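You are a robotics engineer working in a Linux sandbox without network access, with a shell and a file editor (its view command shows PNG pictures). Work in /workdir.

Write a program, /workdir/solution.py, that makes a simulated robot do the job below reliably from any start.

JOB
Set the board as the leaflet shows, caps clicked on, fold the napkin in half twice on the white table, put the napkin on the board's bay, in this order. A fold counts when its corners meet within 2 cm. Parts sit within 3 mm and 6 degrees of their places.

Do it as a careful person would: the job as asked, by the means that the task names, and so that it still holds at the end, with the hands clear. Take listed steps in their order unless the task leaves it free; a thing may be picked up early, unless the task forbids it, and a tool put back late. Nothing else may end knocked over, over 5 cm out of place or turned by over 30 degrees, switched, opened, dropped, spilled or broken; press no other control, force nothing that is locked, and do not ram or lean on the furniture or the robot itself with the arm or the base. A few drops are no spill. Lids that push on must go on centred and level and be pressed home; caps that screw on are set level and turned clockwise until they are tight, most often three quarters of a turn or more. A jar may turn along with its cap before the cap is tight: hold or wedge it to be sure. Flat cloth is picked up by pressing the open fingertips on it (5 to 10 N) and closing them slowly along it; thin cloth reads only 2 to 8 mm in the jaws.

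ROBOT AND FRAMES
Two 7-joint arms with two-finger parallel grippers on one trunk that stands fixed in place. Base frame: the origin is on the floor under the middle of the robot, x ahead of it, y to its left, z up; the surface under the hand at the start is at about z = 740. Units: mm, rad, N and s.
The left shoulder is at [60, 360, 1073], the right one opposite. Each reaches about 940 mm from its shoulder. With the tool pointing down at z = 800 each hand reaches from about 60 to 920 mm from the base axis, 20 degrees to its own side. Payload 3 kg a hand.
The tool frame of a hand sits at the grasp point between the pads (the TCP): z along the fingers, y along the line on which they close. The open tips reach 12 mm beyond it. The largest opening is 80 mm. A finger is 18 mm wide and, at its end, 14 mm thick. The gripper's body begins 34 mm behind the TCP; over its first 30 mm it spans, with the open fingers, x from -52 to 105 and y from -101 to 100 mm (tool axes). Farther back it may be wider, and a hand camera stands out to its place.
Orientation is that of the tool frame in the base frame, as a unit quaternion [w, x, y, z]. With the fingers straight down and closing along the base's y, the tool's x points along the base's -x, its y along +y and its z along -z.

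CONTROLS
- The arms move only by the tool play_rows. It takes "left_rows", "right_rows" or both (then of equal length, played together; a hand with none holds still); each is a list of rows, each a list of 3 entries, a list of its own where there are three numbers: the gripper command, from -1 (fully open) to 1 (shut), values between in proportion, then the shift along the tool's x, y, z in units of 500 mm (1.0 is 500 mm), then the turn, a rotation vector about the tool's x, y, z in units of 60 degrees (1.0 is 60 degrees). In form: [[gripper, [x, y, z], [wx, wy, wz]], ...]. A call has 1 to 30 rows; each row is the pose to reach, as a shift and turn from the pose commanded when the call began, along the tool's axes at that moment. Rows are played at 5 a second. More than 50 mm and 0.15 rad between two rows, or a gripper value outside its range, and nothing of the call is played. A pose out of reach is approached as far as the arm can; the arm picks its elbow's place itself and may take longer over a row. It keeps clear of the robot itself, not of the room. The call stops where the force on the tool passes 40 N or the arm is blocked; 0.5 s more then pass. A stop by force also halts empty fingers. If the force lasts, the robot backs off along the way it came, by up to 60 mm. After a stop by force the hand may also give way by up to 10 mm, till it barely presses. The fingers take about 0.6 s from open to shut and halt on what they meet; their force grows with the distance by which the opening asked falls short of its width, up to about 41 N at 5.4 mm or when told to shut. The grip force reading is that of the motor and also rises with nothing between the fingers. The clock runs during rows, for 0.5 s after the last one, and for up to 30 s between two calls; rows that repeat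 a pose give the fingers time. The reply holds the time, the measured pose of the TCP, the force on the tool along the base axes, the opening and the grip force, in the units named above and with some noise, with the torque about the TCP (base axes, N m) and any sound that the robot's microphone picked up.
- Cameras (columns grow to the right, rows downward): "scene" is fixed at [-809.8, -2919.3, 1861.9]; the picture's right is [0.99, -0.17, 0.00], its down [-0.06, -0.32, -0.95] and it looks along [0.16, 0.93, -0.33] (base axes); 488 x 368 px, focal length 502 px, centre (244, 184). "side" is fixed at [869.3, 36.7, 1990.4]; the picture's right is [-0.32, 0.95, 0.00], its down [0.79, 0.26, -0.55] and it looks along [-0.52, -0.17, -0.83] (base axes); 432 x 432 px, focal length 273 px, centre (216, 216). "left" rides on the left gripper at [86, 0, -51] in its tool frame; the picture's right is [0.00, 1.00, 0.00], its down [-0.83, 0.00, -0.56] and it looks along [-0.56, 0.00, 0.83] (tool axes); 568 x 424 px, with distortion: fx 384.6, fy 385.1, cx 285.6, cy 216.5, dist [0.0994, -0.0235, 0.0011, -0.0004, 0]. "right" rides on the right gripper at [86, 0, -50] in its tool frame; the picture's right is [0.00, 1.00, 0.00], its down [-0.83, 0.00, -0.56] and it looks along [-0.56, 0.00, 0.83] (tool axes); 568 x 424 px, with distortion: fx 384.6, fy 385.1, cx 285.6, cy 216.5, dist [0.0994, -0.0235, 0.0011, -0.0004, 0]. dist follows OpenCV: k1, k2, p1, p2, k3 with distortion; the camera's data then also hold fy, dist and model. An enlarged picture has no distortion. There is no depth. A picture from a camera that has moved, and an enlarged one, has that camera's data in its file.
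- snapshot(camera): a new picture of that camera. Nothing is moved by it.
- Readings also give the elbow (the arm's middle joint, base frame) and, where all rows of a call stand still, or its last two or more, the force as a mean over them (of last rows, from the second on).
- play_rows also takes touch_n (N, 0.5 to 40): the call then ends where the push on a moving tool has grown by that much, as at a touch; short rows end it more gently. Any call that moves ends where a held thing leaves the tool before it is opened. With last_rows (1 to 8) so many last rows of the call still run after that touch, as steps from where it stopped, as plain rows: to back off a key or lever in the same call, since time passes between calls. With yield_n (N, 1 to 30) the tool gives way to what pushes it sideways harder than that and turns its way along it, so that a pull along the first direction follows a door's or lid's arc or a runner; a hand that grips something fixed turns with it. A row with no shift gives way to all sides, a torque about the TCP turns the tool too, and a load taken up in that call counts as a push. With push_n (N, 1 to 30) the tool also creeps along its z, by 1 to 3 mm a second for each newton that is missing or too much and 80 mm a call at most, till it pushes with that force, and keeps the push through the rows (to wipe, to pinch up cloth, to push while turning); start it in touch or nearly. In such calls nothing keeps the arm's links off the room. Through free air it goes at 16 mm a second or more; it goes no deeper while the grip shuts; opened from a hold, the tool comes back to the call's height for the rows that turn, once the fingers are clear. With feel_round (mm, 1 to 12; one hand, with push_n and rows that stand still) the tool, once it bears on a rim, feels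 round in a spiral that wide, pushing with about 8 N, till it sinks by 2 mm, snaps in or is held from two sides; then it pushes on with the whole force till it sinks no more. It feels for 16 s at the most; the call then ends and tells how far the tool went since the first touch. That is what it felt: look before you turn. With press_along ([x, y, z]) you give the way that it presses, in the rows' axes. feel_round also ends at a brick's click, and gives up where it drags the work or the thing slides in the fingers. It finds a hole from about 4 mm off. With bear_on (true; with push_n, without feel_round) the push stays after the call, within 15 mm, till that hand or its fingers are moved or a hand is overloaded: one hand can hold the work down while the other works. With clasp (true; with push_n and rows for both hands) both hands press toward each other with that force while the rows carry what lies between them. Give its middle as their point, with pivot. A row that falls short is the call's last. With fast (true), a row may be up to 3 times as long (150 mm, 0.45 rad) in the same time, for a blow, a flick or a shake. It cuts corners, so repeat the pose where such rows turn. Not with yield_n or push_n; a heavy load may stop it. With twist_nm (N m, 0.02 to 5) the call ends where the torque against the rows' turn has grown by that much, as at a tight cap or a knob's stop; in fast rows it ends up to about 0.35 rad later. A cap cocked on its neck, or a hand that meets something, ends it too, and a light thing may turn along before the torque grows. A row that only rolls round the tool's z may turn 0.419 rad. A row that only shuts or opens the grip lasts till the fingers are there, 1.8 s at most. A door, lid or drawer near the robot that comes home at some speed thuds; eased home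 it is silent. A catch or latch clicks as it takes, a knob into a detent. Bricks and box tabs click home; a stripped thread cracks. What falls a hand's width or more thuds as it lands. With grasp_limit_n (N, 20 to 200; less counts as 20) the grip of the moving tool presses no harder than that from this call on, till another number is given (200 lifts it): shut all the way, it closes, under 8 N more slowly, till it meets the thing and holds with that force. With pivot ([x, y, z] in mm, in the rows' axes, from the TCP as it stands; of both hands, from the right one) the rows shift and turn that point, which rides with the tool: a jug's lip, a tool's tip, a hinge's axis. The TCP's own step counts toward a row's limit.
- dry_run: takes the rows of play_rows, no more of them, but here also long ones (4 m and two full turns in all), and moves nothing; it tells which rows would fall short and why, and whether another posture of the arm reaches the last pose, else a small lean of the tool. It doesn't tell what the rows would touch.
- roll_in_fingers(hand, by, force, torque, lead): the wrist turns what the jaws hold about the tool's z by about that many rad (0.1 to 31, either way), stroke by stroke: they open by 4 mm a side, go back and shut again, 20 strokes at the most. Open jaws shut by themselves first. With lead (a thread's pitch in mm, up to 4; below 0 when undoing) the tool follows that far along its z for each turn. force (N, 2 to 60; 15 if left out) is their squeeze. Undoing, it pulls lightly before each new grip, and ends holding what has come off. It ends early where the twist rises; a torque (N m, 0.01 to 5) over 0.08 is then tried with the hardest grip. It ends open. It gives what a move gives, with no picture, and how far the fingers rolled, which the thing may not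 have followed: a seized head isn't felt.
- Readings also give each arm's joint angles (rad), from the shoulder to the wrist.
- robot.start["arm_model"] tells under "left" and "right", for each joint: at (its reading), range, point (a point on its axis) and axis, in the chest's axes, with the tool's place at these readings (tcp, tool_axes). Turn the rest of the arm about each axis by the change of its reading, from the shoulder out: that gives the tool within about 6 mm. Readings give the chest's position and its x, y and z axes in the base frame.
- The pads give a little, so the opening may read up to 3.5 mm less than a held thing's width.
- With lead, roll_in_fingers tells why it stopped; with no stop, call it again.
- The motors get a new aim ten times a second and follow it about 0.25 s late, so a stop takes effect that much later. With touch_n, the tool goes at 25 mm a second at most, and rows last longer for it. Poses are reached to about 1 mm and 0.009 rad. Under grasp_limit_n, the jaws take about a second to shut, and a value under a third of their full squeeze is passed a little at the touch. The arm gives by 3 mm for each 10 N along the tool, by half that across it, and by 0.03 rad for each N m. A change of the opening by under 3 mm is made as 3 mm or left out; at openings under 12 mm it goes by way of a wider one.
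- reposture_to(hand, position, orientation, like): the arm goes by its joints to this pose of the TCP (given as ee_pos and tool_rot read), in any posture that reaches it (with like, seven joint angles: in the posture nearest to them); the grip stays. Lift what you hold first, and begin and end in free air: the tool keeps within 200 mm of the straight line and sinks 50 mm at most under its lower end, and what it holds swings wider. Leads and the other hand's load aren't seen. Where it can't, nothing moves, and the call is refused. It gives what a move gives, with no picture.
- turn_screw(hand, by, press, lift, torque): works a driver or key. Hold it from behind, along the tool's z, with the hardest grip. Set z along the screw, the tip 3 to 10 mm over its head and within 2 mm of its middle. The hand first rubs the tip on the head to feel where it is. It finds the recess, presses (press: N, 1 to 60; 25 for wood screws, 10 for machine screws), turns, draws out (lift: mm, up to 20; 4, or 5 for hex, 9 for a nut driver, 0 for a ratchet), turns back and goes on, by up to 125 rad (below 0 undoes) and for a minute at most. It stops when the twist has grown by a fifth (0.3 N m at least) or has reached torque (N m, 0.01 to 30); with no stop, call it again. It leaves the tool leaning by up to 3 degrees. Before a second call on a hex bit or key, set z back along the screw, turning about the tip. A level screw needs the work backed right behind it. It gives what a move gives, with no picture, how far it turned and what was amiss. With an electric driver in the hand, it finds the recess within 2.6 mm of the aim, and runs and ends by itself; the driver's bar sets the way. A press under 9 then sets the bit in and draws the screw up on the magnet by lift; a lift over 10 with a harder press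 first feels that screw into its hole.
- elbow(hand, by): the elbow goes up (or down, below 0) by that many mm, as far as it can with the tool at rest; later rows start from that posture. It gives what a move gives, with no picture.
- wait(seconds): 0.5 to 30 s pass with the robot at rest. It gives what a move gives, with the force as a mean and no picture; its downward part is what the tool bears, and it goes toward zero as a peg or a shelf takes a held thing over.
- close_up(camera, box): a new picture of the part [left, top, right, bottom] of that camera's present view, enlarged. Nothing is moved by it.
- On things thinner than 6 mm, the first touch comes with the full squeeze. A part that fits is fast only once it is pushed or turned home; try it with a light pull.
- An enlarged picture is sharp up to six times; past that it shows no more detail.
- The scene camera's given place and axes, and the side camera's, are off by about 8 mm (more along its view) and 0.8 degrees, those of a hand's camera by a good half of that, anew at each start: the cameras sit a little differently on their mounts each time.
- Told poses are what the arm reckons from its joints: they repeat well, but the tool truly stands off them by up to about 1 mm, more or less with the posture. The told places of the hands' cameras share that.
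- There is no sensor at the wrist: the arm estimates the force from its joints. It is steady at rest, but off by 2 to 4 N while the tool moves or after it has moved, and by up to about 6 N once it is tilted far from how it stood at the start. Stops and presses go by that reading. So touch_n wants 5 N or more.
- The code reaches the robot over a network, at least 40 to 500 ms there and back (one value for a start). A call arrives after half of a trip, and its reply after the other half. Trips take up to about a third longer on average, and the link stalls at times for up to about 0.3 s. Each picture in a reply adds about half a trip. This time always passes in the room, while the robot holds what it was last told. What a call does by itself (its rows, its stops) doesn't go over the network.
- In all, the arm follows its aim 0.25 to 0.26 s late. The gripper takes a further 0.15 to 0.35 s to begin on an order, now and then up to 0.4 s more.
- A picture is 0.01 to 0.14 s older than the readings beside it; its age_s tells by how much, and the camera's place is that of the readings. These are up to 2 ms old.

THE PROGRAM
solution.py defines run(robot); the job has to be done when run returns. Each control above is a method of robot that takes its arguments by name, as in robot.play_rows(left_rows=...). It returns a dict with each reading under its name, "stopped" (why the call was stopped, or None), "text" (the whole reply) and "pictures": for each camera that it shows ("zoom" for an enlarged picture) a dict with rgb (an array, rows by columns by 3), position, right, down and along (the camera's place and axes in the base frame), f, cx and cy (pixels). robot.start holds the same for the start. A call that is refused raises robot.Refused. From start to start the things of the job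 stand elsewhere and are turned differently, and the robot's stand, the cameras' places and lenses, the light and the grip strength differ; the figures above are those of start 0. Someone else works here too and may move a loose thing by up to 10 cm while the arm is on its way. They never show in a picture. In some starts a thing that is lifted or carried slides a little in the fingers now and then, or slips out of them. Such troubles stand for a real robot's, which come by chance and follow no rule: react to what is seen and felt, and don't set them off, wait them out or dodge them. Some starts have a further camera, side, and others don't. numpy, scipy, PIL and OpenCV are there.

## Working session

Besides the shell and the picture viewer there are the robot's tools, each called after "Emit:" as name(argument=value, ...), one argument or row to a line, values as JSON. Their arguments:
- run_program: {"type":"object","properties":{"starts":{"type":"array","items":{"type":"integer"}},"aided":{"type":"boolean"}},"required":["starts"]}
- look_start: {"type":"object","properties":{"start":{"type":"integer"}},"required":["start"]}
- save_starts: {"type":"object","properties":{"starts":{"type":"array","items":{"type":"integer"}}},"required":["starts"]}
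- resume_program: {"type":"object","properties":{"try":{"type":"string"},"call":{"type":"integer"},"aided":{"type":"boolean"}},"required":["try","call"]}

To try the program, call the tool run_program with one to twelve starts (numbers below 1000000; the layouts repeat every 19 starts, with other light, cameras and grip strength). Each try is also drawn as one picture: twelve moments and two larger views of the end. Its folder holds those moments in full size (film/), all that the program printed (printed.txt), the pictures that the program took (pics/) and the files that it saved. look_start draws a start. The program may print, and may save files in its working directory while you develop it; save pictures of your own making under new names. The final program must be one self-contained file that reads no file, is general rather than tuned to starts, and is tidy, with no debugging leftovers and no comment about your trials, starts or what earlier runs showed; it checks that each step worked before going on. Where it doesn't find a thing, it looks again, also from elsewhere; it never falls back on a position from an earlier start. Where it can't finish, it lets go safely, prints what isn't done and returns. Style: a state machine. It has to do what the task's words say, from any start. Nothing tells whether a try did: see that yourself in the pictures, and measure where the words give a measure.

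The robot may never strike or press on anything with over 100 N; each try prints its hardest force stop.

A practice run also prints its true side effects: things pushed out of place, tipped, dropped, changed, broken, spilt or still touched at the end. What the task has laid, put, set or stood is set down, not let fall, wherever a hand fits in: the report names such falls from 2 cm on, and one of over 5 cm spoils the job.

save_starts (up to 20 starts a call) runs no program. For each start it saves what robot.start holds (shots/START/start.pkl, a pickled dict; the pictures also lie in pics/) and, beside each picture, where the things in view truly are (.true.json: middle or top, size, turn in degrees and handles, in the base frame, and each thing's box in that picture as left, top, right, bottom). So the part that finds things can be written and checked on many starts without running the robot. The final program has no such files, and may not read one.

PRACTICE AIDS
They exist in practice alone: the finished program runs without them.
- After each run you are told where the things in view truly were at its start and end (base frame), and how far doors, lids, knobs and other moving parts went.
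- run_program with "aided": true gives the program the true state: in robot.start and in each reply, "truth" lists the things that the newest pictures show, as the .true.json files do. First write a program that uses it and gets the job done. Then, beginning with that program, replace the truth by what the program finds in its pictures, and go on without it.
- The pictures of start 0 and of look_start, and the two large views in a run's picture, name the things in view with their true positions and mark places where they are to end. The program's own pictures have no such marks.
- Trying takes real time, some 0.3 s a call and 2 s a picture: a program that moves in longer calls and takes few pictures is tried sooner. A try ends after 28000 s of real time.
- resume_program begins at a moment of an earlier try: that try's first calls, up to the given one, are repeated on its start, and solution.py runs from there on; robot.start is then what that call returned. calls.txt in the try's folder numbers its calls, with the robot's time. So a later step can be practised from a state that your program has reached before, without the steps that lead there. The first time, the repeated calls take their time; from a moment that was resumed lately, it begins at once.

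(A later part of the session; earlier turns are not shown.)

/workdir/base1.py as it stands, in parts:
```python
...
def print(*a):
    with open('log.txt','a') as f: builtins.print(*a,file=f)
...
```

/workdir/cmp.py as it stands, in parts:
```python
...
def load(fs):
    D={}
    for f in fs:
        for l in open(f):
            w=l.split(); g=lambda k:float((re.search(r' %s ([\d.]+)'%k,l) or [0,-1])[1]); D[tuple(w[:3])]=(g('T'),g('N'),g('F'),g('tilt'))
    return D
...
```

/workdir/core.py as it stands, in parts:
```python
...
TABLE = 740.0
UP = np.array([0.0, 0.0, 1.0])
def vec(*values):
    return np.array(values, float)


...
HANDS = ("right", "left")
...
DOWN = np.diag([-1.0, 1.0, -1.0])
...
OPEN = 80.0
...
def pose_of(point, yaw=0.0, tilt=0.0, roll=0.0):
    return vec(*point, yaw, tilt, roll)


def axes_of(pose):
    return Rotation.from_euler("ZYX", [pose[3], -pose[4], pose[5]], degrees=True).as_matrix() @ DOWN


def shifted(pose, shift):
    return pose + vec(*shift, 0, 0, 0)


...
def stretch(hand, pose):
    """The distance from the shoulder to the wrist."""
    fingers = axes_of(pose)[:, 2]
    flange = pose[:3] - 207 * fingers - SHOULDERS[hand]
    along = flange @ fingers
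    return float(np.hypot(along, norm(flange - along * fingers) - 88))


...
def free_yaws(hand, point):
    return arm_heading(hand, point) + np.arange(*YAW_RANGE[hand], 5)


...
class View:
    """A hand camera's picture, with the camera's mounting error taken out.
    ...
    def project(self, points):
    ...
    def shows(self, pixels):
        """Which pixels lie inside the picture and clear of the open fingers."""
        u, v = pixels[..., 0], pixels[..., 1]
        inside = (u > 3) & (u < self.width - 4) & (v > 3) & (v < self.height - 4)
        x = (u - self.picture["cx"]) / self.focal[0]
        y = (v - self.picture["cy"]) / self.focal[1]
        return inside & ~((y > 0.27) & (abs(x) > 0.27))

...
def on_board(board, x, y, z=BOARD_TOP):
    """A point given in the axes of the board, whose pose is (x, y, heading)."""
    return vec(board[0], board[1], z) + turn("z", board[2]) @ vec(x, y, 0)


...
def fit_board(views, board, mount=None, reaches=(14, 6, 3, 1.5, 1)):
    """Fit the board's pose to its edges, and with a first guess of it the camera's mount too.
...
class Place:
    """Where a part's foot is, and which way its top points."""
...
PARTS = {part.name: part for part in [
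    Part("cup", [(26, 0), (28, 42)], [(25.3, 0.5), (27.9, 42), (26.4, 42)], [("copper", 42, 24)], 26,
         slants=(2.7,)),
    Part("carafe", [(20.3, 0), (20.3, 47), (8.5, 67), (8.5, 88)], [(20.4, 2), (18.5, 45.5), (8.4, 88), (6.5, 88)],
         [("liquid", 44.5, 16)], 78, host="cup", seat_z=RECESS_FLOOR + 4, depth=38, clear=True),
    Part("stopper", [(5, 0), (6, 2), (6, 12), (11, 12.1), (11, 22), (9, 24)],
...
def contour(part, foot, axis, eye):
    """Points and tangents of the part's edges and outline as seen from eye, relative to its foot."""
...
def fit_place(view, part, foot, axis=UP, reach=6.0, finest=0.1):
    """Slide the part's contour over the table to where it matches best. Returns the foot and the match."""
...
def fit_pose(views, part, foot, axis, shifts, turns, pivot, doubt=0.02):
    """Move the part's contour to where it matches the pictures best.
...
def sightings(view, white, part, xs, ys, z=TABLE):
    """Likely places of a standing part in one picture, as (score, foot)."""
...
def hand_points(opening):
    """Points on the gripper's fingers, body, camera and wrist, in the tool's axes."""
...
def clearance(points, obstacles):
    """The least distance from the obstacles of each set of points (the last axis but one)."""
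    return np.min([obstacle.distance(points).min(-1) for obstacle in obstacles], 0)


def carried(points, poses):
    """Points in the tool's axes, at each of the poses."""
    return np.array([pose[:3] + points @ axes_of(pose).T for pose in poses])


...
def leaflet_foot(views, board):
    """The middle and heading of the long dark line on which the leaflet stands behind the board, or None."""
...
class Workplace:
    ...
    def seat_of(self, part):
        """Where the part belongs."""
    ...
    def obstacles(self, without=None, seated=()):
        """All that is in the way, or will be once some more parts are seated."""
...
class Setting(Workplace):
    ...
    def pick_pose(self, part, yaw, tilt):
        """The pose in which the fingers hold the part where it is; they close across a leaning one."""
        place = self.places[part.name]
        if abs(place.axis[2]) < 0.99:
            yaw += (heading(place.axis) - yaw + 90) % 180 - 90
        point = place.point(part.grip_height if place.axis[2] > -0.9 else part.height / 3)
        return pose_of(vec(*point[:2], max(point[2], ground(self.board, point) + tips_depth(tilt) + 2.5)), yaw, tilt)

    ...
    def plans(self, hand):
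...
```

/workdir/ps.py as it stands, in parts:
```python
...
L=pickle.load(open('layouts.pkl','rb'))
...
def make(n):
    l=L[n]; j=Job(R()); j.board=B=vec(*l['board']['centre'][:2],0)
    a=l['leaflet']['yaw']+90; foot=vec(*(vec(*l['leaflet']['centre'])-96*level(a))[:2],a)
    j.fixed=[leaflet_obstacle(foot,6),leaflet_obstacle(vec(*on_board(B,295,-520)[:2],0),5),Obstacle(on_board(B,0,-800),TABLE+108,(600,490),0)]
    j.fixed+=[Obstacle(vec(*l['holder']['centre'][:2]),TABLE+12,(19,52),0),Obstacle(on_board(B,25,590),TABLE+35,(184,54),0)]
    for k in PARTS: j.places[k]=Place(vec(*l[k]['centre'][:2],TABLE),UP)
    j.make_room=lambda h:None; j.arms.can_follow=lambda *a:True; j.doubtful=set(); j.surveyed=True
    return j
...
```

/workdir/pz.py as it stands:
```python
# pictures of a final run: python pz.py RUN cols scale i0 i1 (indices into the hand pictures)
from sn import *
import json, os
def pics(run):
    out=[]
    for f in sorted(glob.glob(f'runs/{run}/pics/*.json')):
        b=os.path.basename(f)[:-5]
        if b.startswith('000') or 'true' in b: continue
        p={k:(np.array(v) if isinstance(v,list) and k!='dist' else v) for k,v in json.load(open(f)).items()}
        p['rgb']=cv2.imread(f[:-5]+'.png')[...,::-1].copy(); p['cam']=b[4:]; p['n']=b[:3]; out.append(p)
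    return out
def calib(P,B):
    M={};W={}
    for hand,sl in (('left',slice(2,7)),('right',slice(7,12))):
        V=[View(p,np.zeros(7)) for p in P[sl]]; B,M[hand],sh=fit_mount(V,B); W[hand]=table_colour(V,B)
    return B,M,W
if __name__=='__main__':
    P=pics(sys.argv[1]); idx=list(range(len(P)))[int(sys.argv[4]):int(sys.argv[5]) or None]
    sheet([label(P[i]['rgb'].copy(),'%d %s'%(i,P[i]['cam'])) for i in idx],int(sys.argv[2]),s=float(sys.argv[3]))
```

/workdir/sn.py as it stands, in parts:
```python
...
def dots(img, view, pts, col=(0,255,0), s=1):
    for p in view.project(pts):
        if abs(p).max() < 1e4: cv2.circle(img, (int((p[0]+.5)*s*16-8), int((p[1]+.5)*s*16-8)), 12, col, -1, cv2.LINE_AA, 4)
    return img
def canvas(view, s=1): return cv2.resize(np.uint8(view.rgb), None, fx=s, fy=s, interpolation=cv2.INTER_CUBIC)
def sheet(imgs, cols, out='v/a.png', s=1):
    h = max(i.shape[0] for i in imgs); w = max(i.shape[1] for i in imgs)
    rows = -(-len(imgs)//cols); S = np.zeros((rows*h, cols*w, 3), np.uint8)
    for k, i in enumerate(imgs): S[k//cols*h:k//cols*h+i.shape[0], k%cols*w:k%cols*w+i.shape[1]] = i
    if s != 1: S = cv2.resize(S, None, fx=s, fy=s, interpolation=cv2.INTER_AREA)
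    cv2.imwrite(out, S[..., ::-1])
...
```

View /workdir/v/a.png

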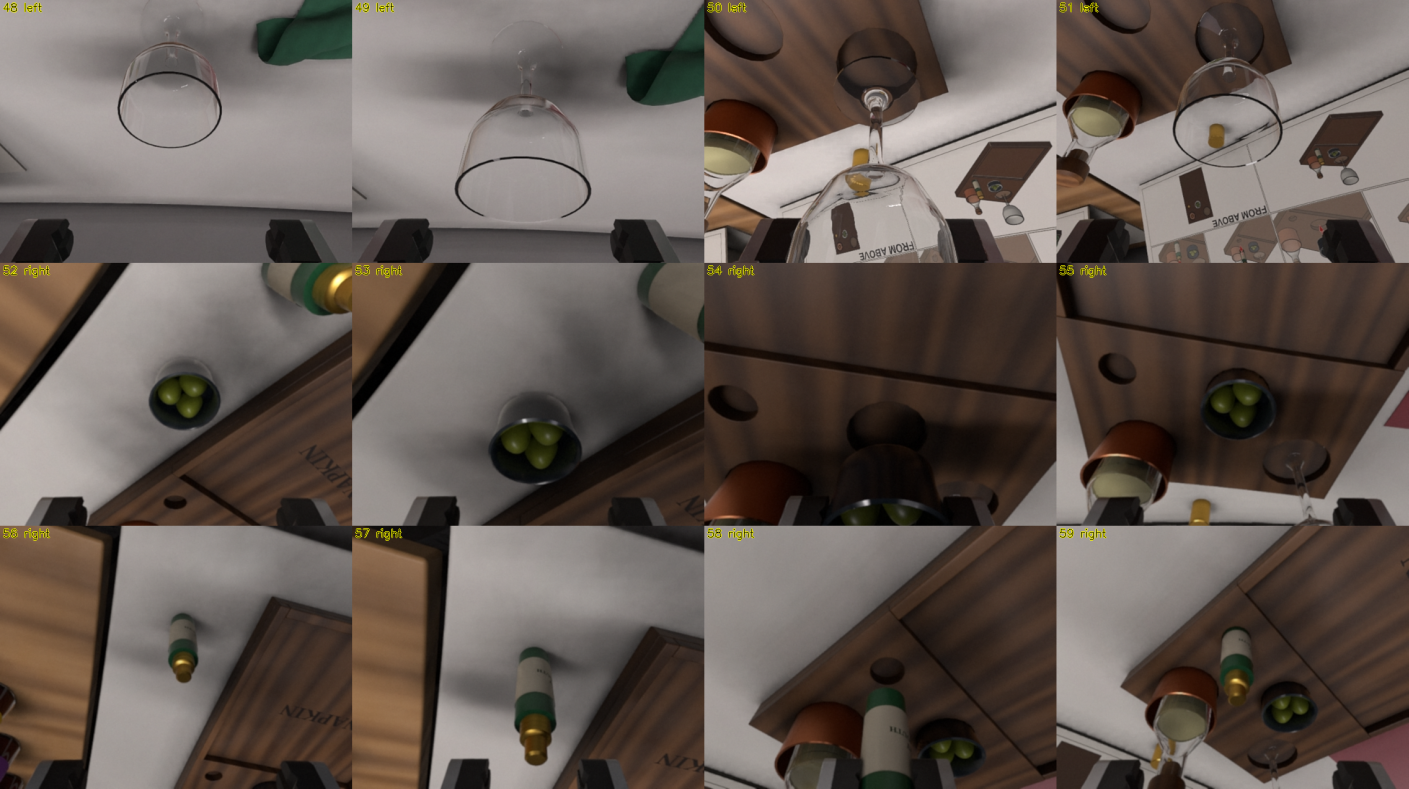

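```bash
cd /workdir; cat > t40.py <<'E'
from pz import *
P=pics('047_start1010'); B,M,W=calib(P,vec(665,-60,0)); print(B)
V=[View(p,M[p['cam']]) for p in P]; cap=PARTS['cap']
for i in range(12,60):
    s=[(round(a,2),f.round()) for a,f in sightings(V[i],W[P[i]['cam']],cap,np.arange(820,930,1.5),np.arange(-220,40,1.5))][:1]
    print(i,P[i]['cam'][0],P[i]['position'].round(),s)
print(leaflet_foot(V[12:18],B))
E
python t40.py; cat ps.py ps2.py
```

```text
[665.6 -60.3  -0. ]
12 r [ 560. -182. 1161.] []
13 r [ 631. -181. 1162.] [(0.49, array([ 866., -132.,  740.]))]
14 r [ 563.    0. 1161.] [(0.47, array([ 866., -131.,  740.]))]
15 l [ 650.  159. 1160.] [(0.52, array([ 865., -130.,  740.]))]
16 l [ 630.  379. 1160.] []
17 l [ 559.  259. 1159.] []
18 r [ 725. -182.  902.] [(0.45, array([ 866., -132.,  740.]))]
19 r [735.  20. 892.] [(0.48, array([ 866., -131.,  740.]))]
20 r [ 799. -202.  861.] [(0.46, array([ 867., -131.,  740.]))]
21 r [ 799. -202.  818.] [(0.35, array([895., -71., 740.]))]
22 r [ 650.  -56. 1072.] [(0.48, array([896., -68., 740.]))]
23 r [ 721. -312. 1071.] [(0.43, array([896., -68., 740.]))]
24 l [723.  23. 893.] [(0.43, array([895., -68., 740.]))]
25 l [742. 134. 868.] [(0.43, array([895., -67., 740.]))]
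26 l [742. 134. 825.] [(0.11, array([852., -12., 740.]))]
27 l [545.  -1. 821.] []
28 l [545.   0. 871.] [(0.11, array([837., -52., 740.]))]
29 r [555. -92. 915.] []
30 r [556. -90. 872.] []
31 r [ 705. -128.  867.] []
32 r [ 705. -127.  907.] [(0.41, array([897., -68., 740.]))]
33 r [ 755. -232.  932.] [(0.39, array([897., -68., 740.]))]
34 r [ 754. -232.  888.] [(0.38, array([897., -68., 740.]))]
35 r [ 700. -154.  931.] []
36 r [ 699. -152.  939.] [(0.33, array([896., -69., 740.]))]
37 l [524. 252. 890.] [(0.27, array([888., -61., 740.]))]
38 l [657. 113. 910.] []
39 l [633. 226. 895.] []
40 l [633. 225. 852.] []
41 l [557.  -8. 849.] []
42 l [557.  -5. 899.] []
43 r [556. -90. 910.] []
44 r [557. -90. 866.] []
45 r [ 710. -148.  943.] [(0.33, array([897., -68., 740.]))]
46 r [ 710. -148.  981.] [(0.37, array([897., -68., 740.]))]
47 r [ 711. -149.  983.] [(0.38, array([896., -68., 740.]))]
48 l [762. 400. 950.] []
49 l [759. 398. 902.] []
50 l [706.  46. 909.] [(0.21, array([924., -87., 740.]))]
51 l [706.  46. 950.] [(0.39, array([895., -67., 740.]))]
52 r [ 573. -275.  900.] []
53 r [ 572. -274.  857.] []
54 r [648. -70. 864.] []
55 r [648. -70. 904.] [(0.38, array([897., -68., 740.]))]
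56 r [ 460. -253.  938.] []
57 r [ 460. -252.  882.] []
58 r [ 668. -199.  889.] []
59 r [ 667. -198.  929.] [(0.04, array([871., -80., 740.]))]
[926.5 -37.8   8. ]
# offline planner simulation on the true layouts
import pickle,sys,time,numpy as np
from core import *
np.set_printoptions(suppress=True, precision=0, linewidth=220)
L=pickle.load(open('layouts.pkl','rb'))
class R: start={}
def make(n):
    l=L[n]; j=Job(R()); j.board=B=vec(*l['board']['centre'][:2],0)
    a=l['leaflet']['yaw']+90; foot=vec(*(vec(*l['leaflet']['centre'])-96*level(a))[:2],a)
    j.fixed=[leaflet_obstacle(foot,6),leaflet_obstacle(vec(*on_board(B,295,-520)[:2],0),5),Obstacle(on_board(B,0,-800),TABLE+108,(600,490),0)]
    j.fixed+=[Obstacle(vec(*l['holder']['centre'][:2]),TABLE+12,(19,52),0),Obstacle(on_board(B,25,590),TABLE+35,(184,54),0)]
    for k in PARTS: j.places[k]=Place(vec(*l[k]['centre'][:2],TABLE),UP)
    j.make_room=lambda h:None; j.arms.can_follow=lambda *a:True; j.doubtful=set(); j.surveyed=True
    return j
def play(j,out):
    for _ in range(20):
        if len(j.home)==7: return True
        s=j.choose()
        if s.__name__!='approach': out.append(f'{j.part.name}:{s.__name__.upper()}'); return False
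        p=j.plan; out.append(f"{j.part.name}{'' if p.final else '*'}:{p.hand[0]}{p.cost:.0f}/{p.pick[4]:.0f}")
        j.places[j.part.name]=j.seat_of(j.part) if p.final else p.goal
        if p.final: j.home.append(j.part.name)
if __name__=='__main__':
    for n in map(int,sys.argv[1:] or range(19)):
        out=[]; t=time.time(); ok=play(make(n),out); print(n,ok,' '.join(out),'%.0fs'%(time.time()-t))
# random displacement of the part whose turn it is
from ps import *
from multiprocessing import Pool
def work(a):
    n,name,seed=a; rng=np.random.default_rng(seed); j=make(n); part=PARTS[name]
    if n==3: j.places['cap']=Place(on_board(j.board,-35,10,BAY_FLOOR),UP)
    for p in PARTS.values():
        if p is part: break
        j.places[p.name]=j.seat_of(p); j.home.append(p.name)
    for _ in range(200):
        f=j.places[name].foot*vec(1,1,0)+TABLE*UP+rng.uniform(55,100)*level(rng.uniform(0,360)); x,y=in_board_axes(j.board,f)
        if x>-205+part.radius+10 and y>-225+part.radius+5 and all(o.gaps(f)[0]>part.radius+6 for o in j.obstacles(name)[1:]): break
    else: return None
    if name=='stopper':
        r=part.resting(turn('z',rng.uniform(0,360))@turn('y',-26.3)[:,0]); j.places[name]=Place(f+r.foot,r.axis)
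    else: j.places[name]=Place(f,UP)
    j.part=part; plans=sorted((p for h in HANDS for p in j.plans(h)),key=lambda p:p.cost)
    if plans: return (n,name,'plan' if plans[0].final else 'twice',round(plans[0].cost),f,j.board)
    r=[] if j.places[name].upright else [p.cost for h in HANDS for p,_ in j.rough_plans(h)]
    return (n,name,'fetch' if r else 'NONE',round(min(r,default=0)),f,j.board)
if __name__=='__main__':
    jobs=[(n,name,1000*k+n) for name in sys.argv[2:] for n in range(19) for k in range(int(sys.argv[1]))]
    with Pool(2) as p: res=[r for r in p.map(work,jobs,1) if r]
    for name in sys.argv[2:]:
        rs=[r for r in res if r[1]==name]; print(name,Counter(r[2] for r in rs))
        print('   ',[(r[0],np.int32(r[4][:2]-r[5][:2]).tolist(),[round(min(norm(r[4][:2]-SHOULDERS[h][:2]) for h in HANDS))]) for r in rs if r[2]=='NONE'])
```

```bash
cd /workdir; time python ps2.py 6 cap stopper dish cup atomiser carafe glass 2>&1 | cut -c1-700
```

```text
Still running in the background as job /tmp/bash_jobs.1000/afcfcf7f1916 (pid 19229).
```

```bash
cd /workdir; cat > t41.py <<'E'
# carafe offset through a final run
from pz import *
run=sys.argv[1]; P=pics(run); B,M,W=calib(P,vec(*map(float,sys.argv[2:4]),0)); print(B,M)
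for i in range(18,len(P)):
    v=View(P[i],M[P[i]['cam']]); b,_,sh=fit_board([v],B,reaches=(4,2,1)); out=[]
    for n in ('cup','carafe','stopper'):
        part=PARTS[n]; seat=on_board(b if sh>0.4 else B,125,-62,part.seat_z)
        if v.shows(v.project(seat+vec(0,0,part.height/2))):
            f,s=fit_place(v,part,seat,reach=5.0)
            if s>0.3: out.append('%s %s %.2f'%(n,(f-seat)[:2],s))
    if out: print(i,P[i]['cam'][0],P[i]['position'].round(),'b',(b-B)[:2],'%.2f'%sh,*out)
E
python t41.py 047_start1018 515 -160
```

```text
[ 516.  -160.8    0.1] {'left': array([ 1.4,  4. , 11.2, -6.4, -3.9,  8.9, -3.3]), 'right': array([-4.7,  5.6, -0.3, -3.5, -2.1, -1.8,  2.9])}
21 r [ 568. -270.  907.] b [-0.2 -0.3] 0.63 cup [ 0.1 -0.6] 0.57
24 r [ 558. -243.  951.] b [-0.2  0. ] 0.70 cup [ 0.1 -0.6] 0.33
25 r [ 557. -242.  963.] b [-0.4  0.1] 0.74 cup [-0.4  0.1] 0.45 carafe [1.3 0.3] 0.47
30 r [ 559. -243.  943.] b [-0.1 -0. ] 0.72 cup [-0.3  0.1] 0.43 carafe [1.5 0.3] 0.44
31 r [ 559. -242.  982.] b [-0.2 -0. ] 0.74 cup [-0.2  0.2] 0.42 stopper [2.9 0.3] 0.46
32 r [ 560. -243.  988.] b [-0.3 -0. ] 0.75 cup [0.5 0.4] 0.40 stopper [ 2.4 -0.1] 0.43
35 l [574. -43. 931.] b [ 0.3 -0.6] 0.63 cup [0.9 0.3] 0.49
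36 l [574. -45. 973.] b [ 0.2 -0.6] 0.68 cup [0.6 0.5] 0.48 carafe [1.5 0.9] 0.31
39 r [ 407. -272. 1072.] b [0.1 0. ] 0.82 cup [-0.6 -0.7] 0.42 stopper [ 2.9 -0.2] 0.47
40 r [ 413. -411. 1071.] b [-0.1  0.2] 0.71 cup [-0.1 -0.9] 0.43 carafe [ 2.4 -1.6] 0.33
46 r [ 495. -165.  905.] b [-0.3 -0.5] 0.77 cup [0.8 0.1] 0.54
47 r [ 589. -368.  938.] b [-0.3  0.1] 0.69 cup [ 0.7 -0. ] 0.42
54 r [ 517. -300.  931.] b [-0.1  0.1] 0.67 cup [0.8 0.2] 0.44 stopper [ 2.8 -0.3] 0.32
55 r [ 622. -225.  912.] b [-0.2 -0.3] 0.52 stopper [ 2.2 -0.1] 0.45
56 r [ 656. -101.  912.] b [-0.2 -0.1] 0.50 cup [0.8 0.3] 0.41
59 r [ 489. -256.  928.] b [-0.5 -0. ] 0.56 cup [0.9 0.2] 0.32
60 r [ 490. -255.  959.] b [-0.1  0. ] 0.63 cup [-0.9  0. ] 0.45 stopper [ 2.8 -0.1] 0.48
61 r [ 491. -256.  964.] b [-0.  0.] 0.65 cup [-0.6 -0.4] 0.43 stopper [2.4 0. ] 0.48
62 r [ 582. -161. 1081.] b [-0.2  0.2] 0.55 cup [0.7 0.3] 0.49 stopper [ 2.6 -0.2] 0.47
63 r [ 588. -181. 1080.] b [-0.2 -0.2] 0.57 cup [1.4 0. ] 0.52 stopper [ 2.5 -0.2] 0.46
74 r [ 582. -161. 1082.] b [-0.2  0.2] 0.59 cup [0.6 0.3] 0.47 stopper [ 2.6 -0.2] 0.46
75 r [ 588. -181. 1081.] b [0.  0.1] 0.57 cup [1.3 0.1] 0.52 stopper [ 2.4 -0.3] 0.46
```

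```bash
cat /tmp/bash_jobs.1000/afcfcf7f1916/stdout; cat /tmp/bash_jobs.1000/afcfcf7f1916/stderr
```

```text
cap Counter({'plan': 94, 'twice': 7, 'NONE': 7})
    [(8, [298, 351], [870]), (8, [293, 350], [865]), (8, [317, 329], [893]), (8, [300, 408], [863]), (11, [242, -71], [709]), (11, [186, 54], [690]), (11, [245, -70], [712])]
stopper Counter({'twice': 39, 'plan': 38, 'fetch': 29, 'NONE': 8})
    [(0, [214, 404], [680]), (0, [214, 384], [683]), (2, [185, -70], [696]), (2, [243, 54], [776]), (2, [187, -75], [697]), (9, [202, 330], [770]), (9, [257, 343], [822]), (9, [213, 371], [775])]
dish Counter({'plan': 110, 'NONE': 4})
    [(8, [344, -175], [900]), (8, [339, -176], [895]), (8, [367, -161], [924]), (8, [355, -191], [911])]
cup Counter({'plan': 87, 'twice': 26, 'NONE': 1})
    [(2, [214, 279], [776])]
atomiser Counter({'plan': 113, 'NONE': 1})
    [(1, [298, -135], [811])]
carafe Counter({'plan': 114})
    []
glass Counter({'plan': 113, 'twice': 1})
    []

real	14m6.925s
user	25m32.520s
sys	1m37.371s
```

```bash
cd /workdir; cat > ps3.py <<'E'
from ps import *
import core
CASES=[(3,'cap',(231,-8),0),(8,'cap',(298,351),6),(8,'cap',(317,329),6),(8,'cap',(300,408),6),(11,'cap',(242,-71),6),(11,'cap',(186,54),6),(8,'dish',(344,-175),4),(8,'dish',(355,-191),4),(2,'cup',(214,279),0),(1,'atomiser',(298,-135),5)]
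for n,name,xy,k in CASES:
    j=make(n); part=PARTS[name]
    for p in list(PARTS.values())[:k]: j.places[p.name]=j.seat_of(p); j.home.append(p.name)
    f=on_board(j.board,*xy,TABLE); j.places[name]=Place(f,UP); obs=j.obstacles(name); best=[]
    for h in HANDS:
        for tilt in range(-60,50,4):
            for up in (0,6):
                poses=[shifted(j.pick_pose(part,y,tilt),up*UP) for y in free_yaws(h,f)]
                g=clearance(carried(hand_points(min(OPEN,part.grip_width+16)),poses),obs); st=np.array([stretch(h,p) for p in poses])
                m=np.minimum(g-2.5,712-st); i=m.argmax(); best.append((round(m[i],1),h[0],tilt,round(poses[i][3]),up,round(g[i],1),round(st[i])))
    j.part=part
    print(n,name,xy,'plans',sum(1 for h in HANDS for _ in j.plans(h)),[tuple(float(x) if not isinstance(x,str) else x for x in b) for b in sorted(best,reverse=True)[:3]],flush=True)
E
time python ps3.py; python -c "
import pickle;L=pickle.load(open('layouts.pkl','rb'));print(L[3]['leaflet'])"
```

```text
3 cap (231, -8) plans 0 [(-3.4, 'r', -40.0, 199.0, 6.0, 4.5, 715.0), (-3.7, 'r', -56.0, 179.0, 6.0, -1.2, 713.0), (-6.2, 'r', -52.0, 179.0, 6.0, -3.7, 713.0)]
8 cap (298, 351) plans 0 [(-4.1, 'l', -60.0, -201.0, 6.0, -1.6, 701.0), (-4.7, 'l', -56.0, -201.0, 6.0, -2.2, 699.0), (-5.6, 'l', 32.0, -41.0, 6.0, -0.6, 718.0)]
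8 cap (317, 329) plans 0 [(-23.0, 'l', 36.0, -42.0, 6.0, -17.7, 735.0), (-23.8, 'l', -60.0, -202.0, 6.0, -21.3, 723.0), (-23.8, 'l', -60.0, -202.0, 0.0, -21.3, 725.0)]
8 cap (300, 408) plans 0 [(6.0, 'l', 32.0, -27.0, 6.0, 8.5, 705.0), (5.6, 'l', -56.0, -197.0, 6.0, 8.1, 692.0), (3.7, 'l', -52.0, -197.0, 6.0, 6.2, 691.0)]
11 cap (242, -71) plans 0 [(1.2, 'r', 20.0, 20.0, 6.0, 3.7, 574.0), (1.1, 'r', 16.0, 20.0, 6.0, 3.6, 583.0), (0.3, 'r', -36.0, 150.0, 6.0, 2.8, 566.0)]
11 cap (186, 54) plans 0 [(-7.5, 'r', 0.0, 22.0, 6.0, -5.0, 610.0), (-7.5, 'r', 0.0, 17.0, 0.0, -5.0, 611.0), (-7.5, 'l', 0.0, 19.0, 6.0, -5.0, 712.0)]
8 dish (344, -175) plans 0 [(-27.9, 'r', 40.0, 37.0, 6.0, -20.2, 740.0), (-28.7, 'r', 40.0, 32.0, 0.0, -26.2, 738.0), (-30.4, 'r', 36.0, 32.0, 6.0, -27.9, 740.0)]
8 dish (355, -191) plans 0 [(-28.8, 'r', 40.0, 16.0, 6.0, -26.3, 739.0), (-29.0, 'r', 40.0, 16.0, 0.0, -26.3, 741.0), (-30.7, 'r', 44.0, 16.0, 6.0, -28.2, 737.0)]
2 cup (214, 279) plans 4 [(2.9, 'l', -44.0, -137.0, 6.0, 5.4, 660.0), (2.8, 'l', -40.0, -137.0, 6.0, 5.3, 660.0), (2.7, 'l', -48.0, -137.0, 6.0, 5.2, 659.0)]
1 atomiser (298, -135) plans 0 [(1.6, 'r', 40.0, 83.0, 6.0, 4.1, 710.0), (1.4, 'r', 44.0, 83.0, 6.0, 3.9, 710.0), (1.1, 'r', 40.0, 83.0, 0.0, 4.1, 711.0)]
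{'name': 'leaflet', 'centre': [1021.0, -25.0, 873.0], 'size': [420.0, 193.0, 265.0], 'yaw': -82.0, 'tilt': 0, 'foot_top_z': [740.0, 1005.0]}
real	0m43.856s
user	0m39.324s
sys	0m4.101s
```

```bash
cd /workdir; python pz.py 047_start1024 6 0.42 18 48
```

```text
(no output)
```

View /workdir/v/a.png

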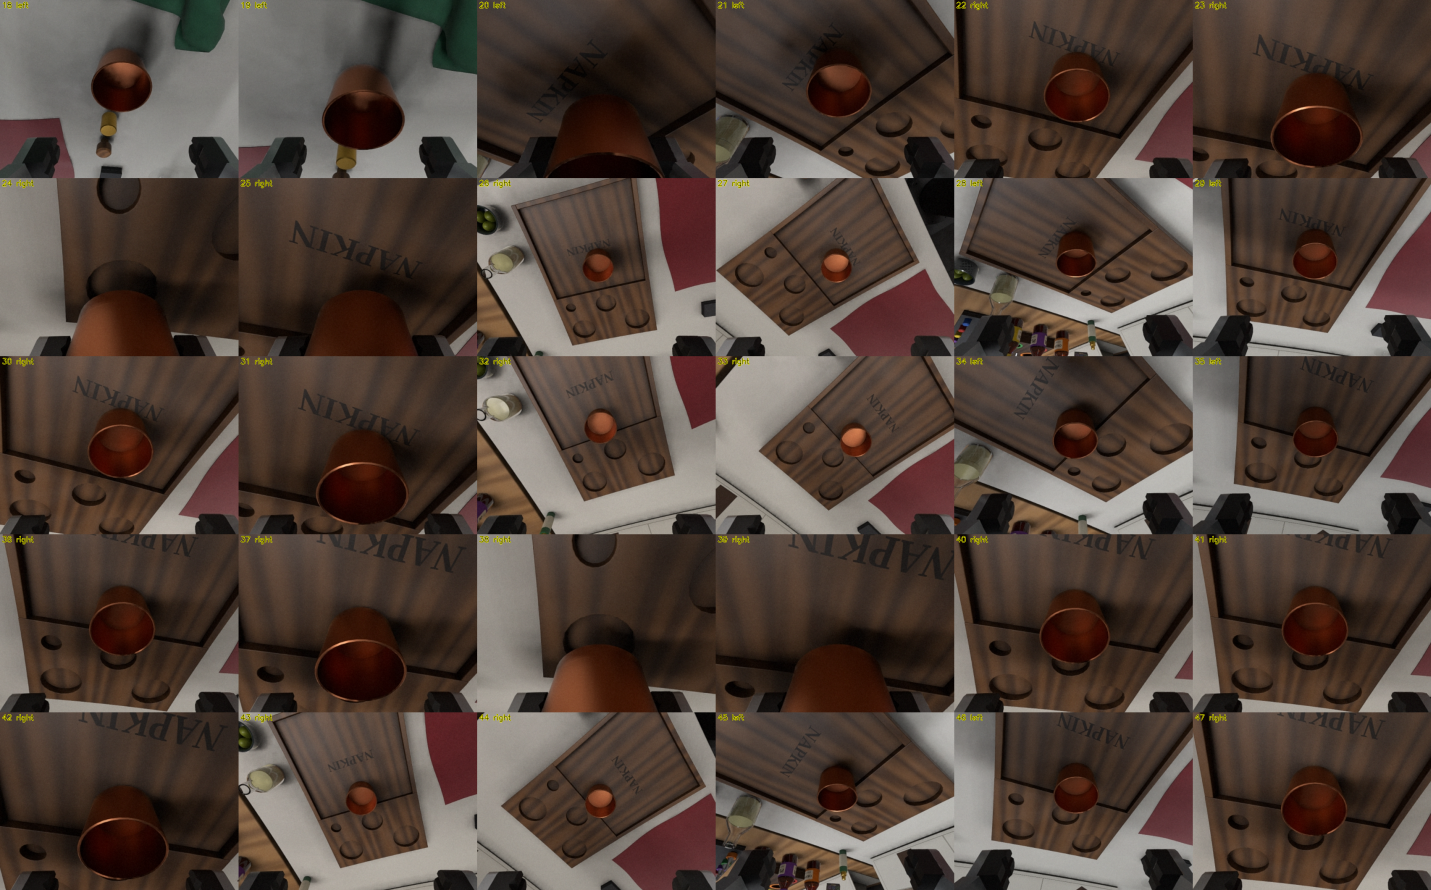

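```bash
cd /workdir; cat >> pz.py <<'E'
def hand_pose(p):
    A=np.stack([p[k] for k in ('right','down','along')],1); T=np.array([[0,1,0],[-.829,0,-.559],[-.559,0,.829]]).T
    u,_,vt=np.linalg.svd(A@np.linalg.inv(T)); R=u@vt; y,pi,r=Rotation.from_matrix(R@DOWN).as_euler('ZYX',degrees=True)
    return pose_of(p['position']-R@vec(86,0,-50.5),y,-pi,r)
E
cat > t42.py <<'E'
from pz import *
P=pics('047_start1024'); B,M,W=calib(P,vec(515,-210,0)); part=PARTS['cup']; ims=[]
for i in (20,24,25,38,39):
    v=View(P[i],M[P[i]['cam']]); now=hand_pose(P[i]); foot=now[:3]-26*UP
    side=axes_of(now)[:,1]; ahead=np.cross(side,UP)
    pts=contour(part,foot,UP,v.eye)[0]; seen=v.shows(v.project(foot+pts))
    r=[fit_pose([v],part,foot,UP,[a*ahead,0.8*side,a*UP],[s*side,0.6*ahead],now[:3]) for a,s in ((0.25,0.15),(2,4))]
    print(i,now,seen.sum(),len(pts),[(f-foot,np.degrees(a@ahead).round(1),round(s,2)) for f,a,s in r])
    ims.append(dots(dots(canvas(v,1),v,foot+pts),v,r[1][0]+contour(part,r[1][0],r[1][1],v.eye)[0],(0,0,255))[212:])
sheet(ims,2,s=1.2)
E
python t42.py; grep -h "NOTE measure_hold" runs/046*/log.txt | cut -c18-90 | sort | awk '{printf "%s | ", $0} NR%2==0{print ""}' | tr -s ' '; grep -h "NOTE align cup" runs/04[134]*/log.txt | sed 's/.*drop/drop/' | cut -c1-150
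```

```text
20 [ 481.8 -201.1  805.4  -48.1    0.4    0. ] 49 157 [(array([ 0.3,  0.3, -0.1]), np.float64(-0.0), 0.43), (array([ 0.6, -0.3, -1.4]), np.float64(0.8), 0.42)]
24 [ 641.1 -273.   815.4    8.8    0.3   -0. ] 15 163 [(array([-0.1,  0.7, -0. ]), np.float64(0.0), 0.16), (array([ 0.2,  0.6, -0.3]), np.float64(-0.3), 0.16)]
25 [ 481.  -199.2  808.5   20.3   -0.4    0.4] 14 163 [(array([-0.2,  0.4, -0. ]), np.float64(-0.0), 0.14), (array([ 0.1,  0.7, -0.5]), np.float64(-0.2), 0.16)]
38 [ 642.5 -272.8  815.7    8.2    0.4   -0. ] 15 163 [(array([-0.,  0.,  0.]), np.float64(0.0), 0.07), (array([-1.3,  0.2, -0.5]), np.float64(0.5), 0.16)]
39 [ 519.9 -215.3  807.5   12.4    0.2   -0. ] 15 163 [(array([-0. , -0. , -0.1]), np.float64(-0.0), 0.05), (array([-0.9,  0. , -0.6]), np.float64(-0.2), 0.15)]
 atomiser shift [ 0.1 -0.4 0.2] swing [-0. -0. 0.] board [615.6 -59.9 | atomiser shift [ 0.2 -0.3 0.1] swing [-0. 0.1 0. ] board [ 564.5 -16 | 
 atomiser shift [ 0.3 -0.1 0.3] swing [-0. 0.1 0. ] board [566. -9. | atomiser shift [ 0.6 -0.4 -0.6] swing [ 0. 0. -0.] board [ 464.7 -210.4 | 
 atomiser shift [-0. -0.6 -0.1] swing [-0. 0.1 0. ] board [ 464.9 -21 | atomiser shift [-0. -1. -0.1] swing [-0. 0.2 0. ] board [ 514.8 -16 | 
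 atomiser shift [-0.1 0.7 -0.1] swing [0. 0.1 0. ] board [665. -58. | atomiser shift [-0.1 -0.7 -0.2] swing [-0. 0.1 0. ] board [ 464.8 -21 | 
 atomiser shift [-0.2 0.6 -0.2] swing [ 0. -0.3 0. ] board [ 564.2 -10 | atomiser shift [0.2 0.8 0.3] swing [ 0. -0.2 0. ] board [ 564.9 -209.4 | 
 cap shift [ 0. 0.6 -0.1] swing [-0. -0.2 0. ] board [ 563.6 -109.9 | cap shift [ 0.1 -0.6 0.2] swing [-0. -0.1 0. ] board [ 514.3 -160.7 | 
 cap shift [ 0.6 -0.5 1. ] swing [-0. -0. -0.] board [ 564.5 -160.8 0 | cap shift [-0. 0.6 -0.1] swing [-0. -0.1 0. ] board [ 564.8 -209.1 | 
 cap shift [-0.1 -0.5 -0.3] swing [-0. 0. 0.] board [ 564.1 -160.5 0 | cap shift [-0.1 -0.7 -0.1] swing [-0. 0.1 0. ] board [615.7 -60.6 0 | 
 cap shift [-0.3 0. -0.5] swing [-0. -0.1 -0. ] board [ 464.8 -210.3 | cap shift [-1.3 0.2 -1.3] swing [-1. -0. -2.1] board [ 464.9 -210.5 | 
 cap shift [0. 0.1 0. ] swing [ 0. -0.3 0. ] board [566.1 -9. -0. ] | cap shift [0.1 0.4 0.1] swing [-0. 0. -0.] board [ 564.5 -160.8 0.3] | 
 cap shift [0.1 1.2 0. ] swing [-0. -0.2 0. ] board [664.5 -58.2 0.1] | cap shift [0.1 1.4 0.1] swing [-0. -0.1 0. ] board [664.7 -58.2 0. ] | 
 carafe shift [ 0.1 -0.1 0.1] swing [-0. 0.1 0. ] board [615.2 -60.2 | carafe shift [ 0.2 -0.1 0.1] swing [-0. -0.2 0. ] board [ 564.6 -160. | 
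 carafe shift [ 0.2 -0.3 0.1] swing [-0. 0.1 0. ] board [ 464.4 -209. | carafe shift [ 0.3 -0.1 2.3] swing [-0. -0.1 0. ] board [566. -10.1 | 
 carafe shift [-0. 1.2 -0. ] swing [ 0. -0.5 0. ] board [ 563.6 -109. | carafe shift [-0. -0.7 -0. ] swing [0. 0.4 0. ] board [ 514.6 -161. | 
 carafe shift [-0.2 1.4 -0.1] swing [ 0. -0.4 -0. ] board [664.6 -58.1 | carafe shift [0.1 0.8 0.1] swing [ 0. -0.1 0. ] board [ 565.1 -209. | 
 carafe shift [0.2 1.1 0.1] swing [-0.1 -0.3 0. ] board [664.7 -58.4 0 | cup shift [ 0.9 -0.1 0.5] swing [-0.3 0.1 0.1] board [ 564.8 -109.2 | 
 cup shift [-0.1 0.2 0. ] swing [ 0. 0. -0.] board [ 565.2 -209.8 0 | cup shift [-0.1 0.6 -0.2] swing [-0. 0.1 0. ] board [ 464.1 -209.9 | 
 cup shift [-0.1 1.7 0. ] swing [ 0. -0.4 0. ] board [664.8 -58.2 0 | cup shift [-0.1 -0.3 -0.1] swing [ 0. -0.2 0. ] board [615.5 -60.3 0 | 
 cup shift [-0.1 -1. -0. ] swing [0. 0.2 0. ] board [ 514.4 -161.4 0 | cup shift [-0.2 0.5 -0.2] swing [ 0. -0.1 0. ] board [566.2 -9.2 -0 | 
 cup shift [-0.3 -0.2 -0.3] swing [-0. 0.1 0. ] board [615.4 -59.9 0 | cup shift [-0.3 -0.6 -0.5] swing [-0.1 -0.2 0. ] board [ 564.5 -160.8 | 
 cup shift [0.2 1. 0.2] swing [ 0. 0.1 -0. ] board [664.7 -58.2 0. ] | dish shift [-0. 0.4 0. ] swing [-0. 0.2 0. ] board [ 563.4 -110.3 | 
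 dish shift [-0. -0.6 -0. ] swing [ 0. -0.2 0. ] board [ 564.5 -161.6 | dish shift [-0.1 -0.5 -0.1] swing [-0. 0.2 0. ] board [566.2 -11.3 | 
 dish shift [-0.2 -0.2 -0.1] swing [-0. 0.2 0. ] board [ 464.1 -211.2 | dish shift [-0.3 0.3 -0.3] swing [-1.2 -0. 0. ] board [ 565. -209.7 | 
 dish shift [-0.3 -0.7 -0.3] swing [-0. 0.2 0. ] board [615.5 -61.1 | dish shift [-0.3 -1.3 -0.4] swing [-0. 0.2 0. ] board [ 514.7 -161.6 | 
 dish shift [0.2 1. 0.2] swing [0. 0.1 0. ] board [664.8 -59. 0.3] | glass shift [ 0. -0.3 -0. ] swing [ 0. -0.2 0. ] board [615.6 -60.8 | 
 glass shift [ 0.1 0.3 -0. ] swing [-0. -0.2 0. ] board [665.5 -58.6 | glass shift [ 0.1 -0. -0.1] swing [-0. 0.2 0. ] board [665.4 -58.8 | 
 glass shift [ 0.1 -0. -0.2] swing [-0.1 -0.2 -0. ] board [ 514.6 -160.4 | glass shift [ 1.5 0.1 -0.5] swing [-0.2 -0.1 0.1] board [665.4 -58.6 | 
 glass shift [ 2.3 0.2 -1.9] swing [-1. 0.1 0.2] board [665.4 -58.6 | glass shift [ 2.6 -0. -1.4] swing [-1.5 0.1 0.4] board [665.4 -58.8 | 
 glass shift [-0.1 0.2 -0.1] swing [ 0. -0.1 0. ] board [ 464.5 -210.7 | glass shift [-0.1 0.7 -0. ] swing [ 0. -0.1 -0. ] board [ 614.6 -109.1 | 
 glass shift [-0.1 1.1 -0. ] swing [ 0. -0.3 -0. ] board [ 615.9 -109.8 | glass shift [-0.2 -0.4 -0. ] swing [ 0.1 -0.1 -0. ] board [ 564.6 -159.9 | 
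 glass shift [-0.3 1.1 -0.1] swing [ 0.1 -0.4 0. ] board [565.7 -9. | glass shift [0.1 0.6 0. ] swing [-0. -0.2 0. ] board [ 565.6 -208.7 | 
 glass shift [0.2 0.1 0.2] swing [-0. -0. -0.] board [ 564.2 -108.2 -0. | stopper shift [ 0. -0. 0.] swing [-0. 0. 0.] board [ 464.2 -209.8 - | 
 stopper shift [-0. 1.6 -0. ] swing [-0. -0. 0.] board [664.7 -58.4 | stopper shift [-0.1 -1. -0.2] swing [-0. 0.1 0. ] board [ 514.2 -161 | 
 stopper shift [-0.2 1.1 -0.2] swing [-0. 0.1 0. ] board [664.7 -58.2 | stopper shift [-0.2 -0.7 -0.2] swing [-0. 0.3 0. ] board [ 514.6 -161 | 
 stopper shift [-0.3 0.2 -0.4] swing [-0. -0. 0.] board [ 564.7 -107.8 | stopper shift [-0.3 0.6 -0.4] swing [-0. -0.1 0. ] board [ 565.2 -209 | 
 stopper shift [-0.3 -0.4 -0.5] swing [-0. -0. 0.] board [ 564.6 -160.3 | stopper shift [-0.7 -0.2 -1.1] swing [-0.5 -0.1 0. ] board [615.3 -60.3 | 
 stopper shift [0.1 0. 0.1] swing [ 0. -0.1 0. ] board [566.1 -9.1 | NOTE align cup [-0.05, -0.2, -0.12] 0.58 firm [0.17, 1.5, 0.11] 0.54 slid [1.25, 1.39, -1.6] 1.2 0.57
NOTE align cup [0.49, -2.48, -0.02] 0.61 firm [-0.17, 0.89, -0.27] 0.28 slid [1.66, 0.57, -1.85] 0.32 0.31
NOTE align cup [1.0, -9.22, -0.23] 0.14 firm [0.06, 0.32, 0.04] 0.38 slid [0.88, 0.33, -0.47] 0.0 0.4
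NOTE align cup [-0.01, -0.11, -0.01] 0.62 firm [0.15, -0.6, 0.03] 0.31 slid [0.56, -0.64, -0.07] 0.86 0.51
NOTE align cup [1.03, -0.17, -0.24] 0.66 firm [0.22, -0.47, 0.32] 0.47 slid [1.63, -0.57, -0.16] -0.48 0.52
NOTE align cup [-0.06, 0.69, -0.13] 0.77 firm [0.05, -0.73, 0.02] 0.26 slid [1.84, 0.07, -0.49] 0.42 0.57
NOTE align cup [0.37, -0.11, -0.23] 0.7 firm [-0.07, 1.21, -0.12] 0.48 slid [-0.28, 1.22, -0.17] 0.35 0.49
NOTE align cup [1.08, -0.88, 0.16] 0.75 firm [0.15, 0.58, 0.07] 0.63 slid [1.09, 0.42, -0.26] -0.2 0.65
NOTE align cup [-0.16, -0.15, 0.04] 0.58 firm [0.19, -0.84, 0.18] 0.46 slid [1.32, -0.8, -1.46] 1.03 0.49
NOTE align cup [1.3, 0.44, -0.25] 0.72 firm [0.07, -0.07, 0.08] 0.14 slid [-0.85, 0.94, -18.37] -0.33 0.66
NOTE align cup [-0.16, -0.26, -0.07] 0.62 firm [0.16, 1.27, 0.33] 0.61 slid [0.45, 1.23, -0.21] 0.44 0.61
NOTE align cup [4.18, 0.07, 2.53] 0.17 firm [0.02, -0.25, 0.02] 0.14 slid [1.31, -0.69, 0.4] -1.18 0.24
NOTE align cup [-0.3, -0.72, 0.04] 0.72 firm [0.23, -1.18, 0.21] 0.58 slid [1.31, -0.93, -1.63] 1.35 0.6
NOTE align cup [-0.19, -0.2, -0.07] 0.57 firm [0.15, 0.82, 0.28] 0.46 slid [0.89, 1.04, -1.02] 0.94 0.49
drop 0 firm [0.14, 0.44, 0.34] 0.56 loose [0.23, 0.22, -0.36] 0.91 0.58
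drop 0 firm [0.05, -0.36, 0.02] 0.28 loose [0.98, -0.55, -0.56] -0.27 0.31
drop 0 firm [0.03, 1.25, 0.07] 0.31 loose [0.23, 1.3, -0.85] 1.68 0.37
drop 0 firm [-0.07, 1.04, -0.08] 0.59 loose [-0.13, 1.0, -0.3] 0.26 0.59
drop 0 firm [-0.01, 0.92, -0.26] 0.53 loose [0.53, 0.83, -1.19] 0.8 0.55
drop 0 firm [0.26, 0.84, 0.24] 0.45 loose [0.82, 0.85, -0.27] 0.2 0.47
drop 0 firm [0.04, 0.05, 0.06] 0.2 loose [1.07, 0.58, -0.16] -0.48 0.23
drop 0 firm [-0.12, 0.78, -0.11] 0.3 loose [1.76, 0.68, -0.69] -3.4 0.34
drop 0 firm [-0.12, 0.72, -0.2] 0.28 loose [0.26, 0.59, -0.67] -0.11 0.32
drop 0 firm [0.03, 0.95, -0.12] 0.51 loose [1.07, 0.57, -1.22] 0.22 0.54
drop 0 firm [0.16, 0.61, 0.21] 0.6 loose [0.54, 0.69, -0.65] 0.76 0.6
drop 0 firm [0.26, 1.11, 0.26] 0.51 loose [0.68, 1.12, -0.57] 0.66 0.52
drop 0 firm [0.05, 0.92, 0.1] 0.29 loose [0.06, 0.88, -0.18] 0.35 0.3
drop 0 firm [0.14, 0.83, 0.05] 0.59 loose [0.86, 0.95, -0.61] 0.14 0.63
drop 0 firm [0.05, -0.65, -0.17] 0.49 loose [1.32, -0.38, -0.12] -1.89 0.51
drop 0 firm [0.19, 0.85, 0.38] 0.6 loose [0.42, 0.9, -0.69] 1.21 0.61
drop 0 firm [0.11, -0.11, 0.0] 0.28 loose [1.09, -0.09, -0.75] -0.09 0.34
drop 0 firm [0.03, -0.63, -0.01] 0.24 loose [0.3, -0.62, -0.33] 0.06 0.24
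drop 0 firm [0.29, 0.24, 0.18] 0.25 loose [1.82, 0.33, -0.74] -0.5 0.34
drop 0 firm [0.32, -0.27, 0.35] 0.29 loose [1.13, -0.37, -0.59] 0.68 0.32
drop 0 firm [0.21, -0.67, 0.14] 0.4 loose [0.99, -0.5, -0.35] 0.03 0.44
drop 0 firm [0.14, -0.96, 0.14] 0.26 loose [0.59, -1.08, -0.09] 0.01 0.28
drop 0 firm [0.35, -0.3, 0.34] 0.52 loose [1.15, -0.4, 0.06] -0.13 0.58
```

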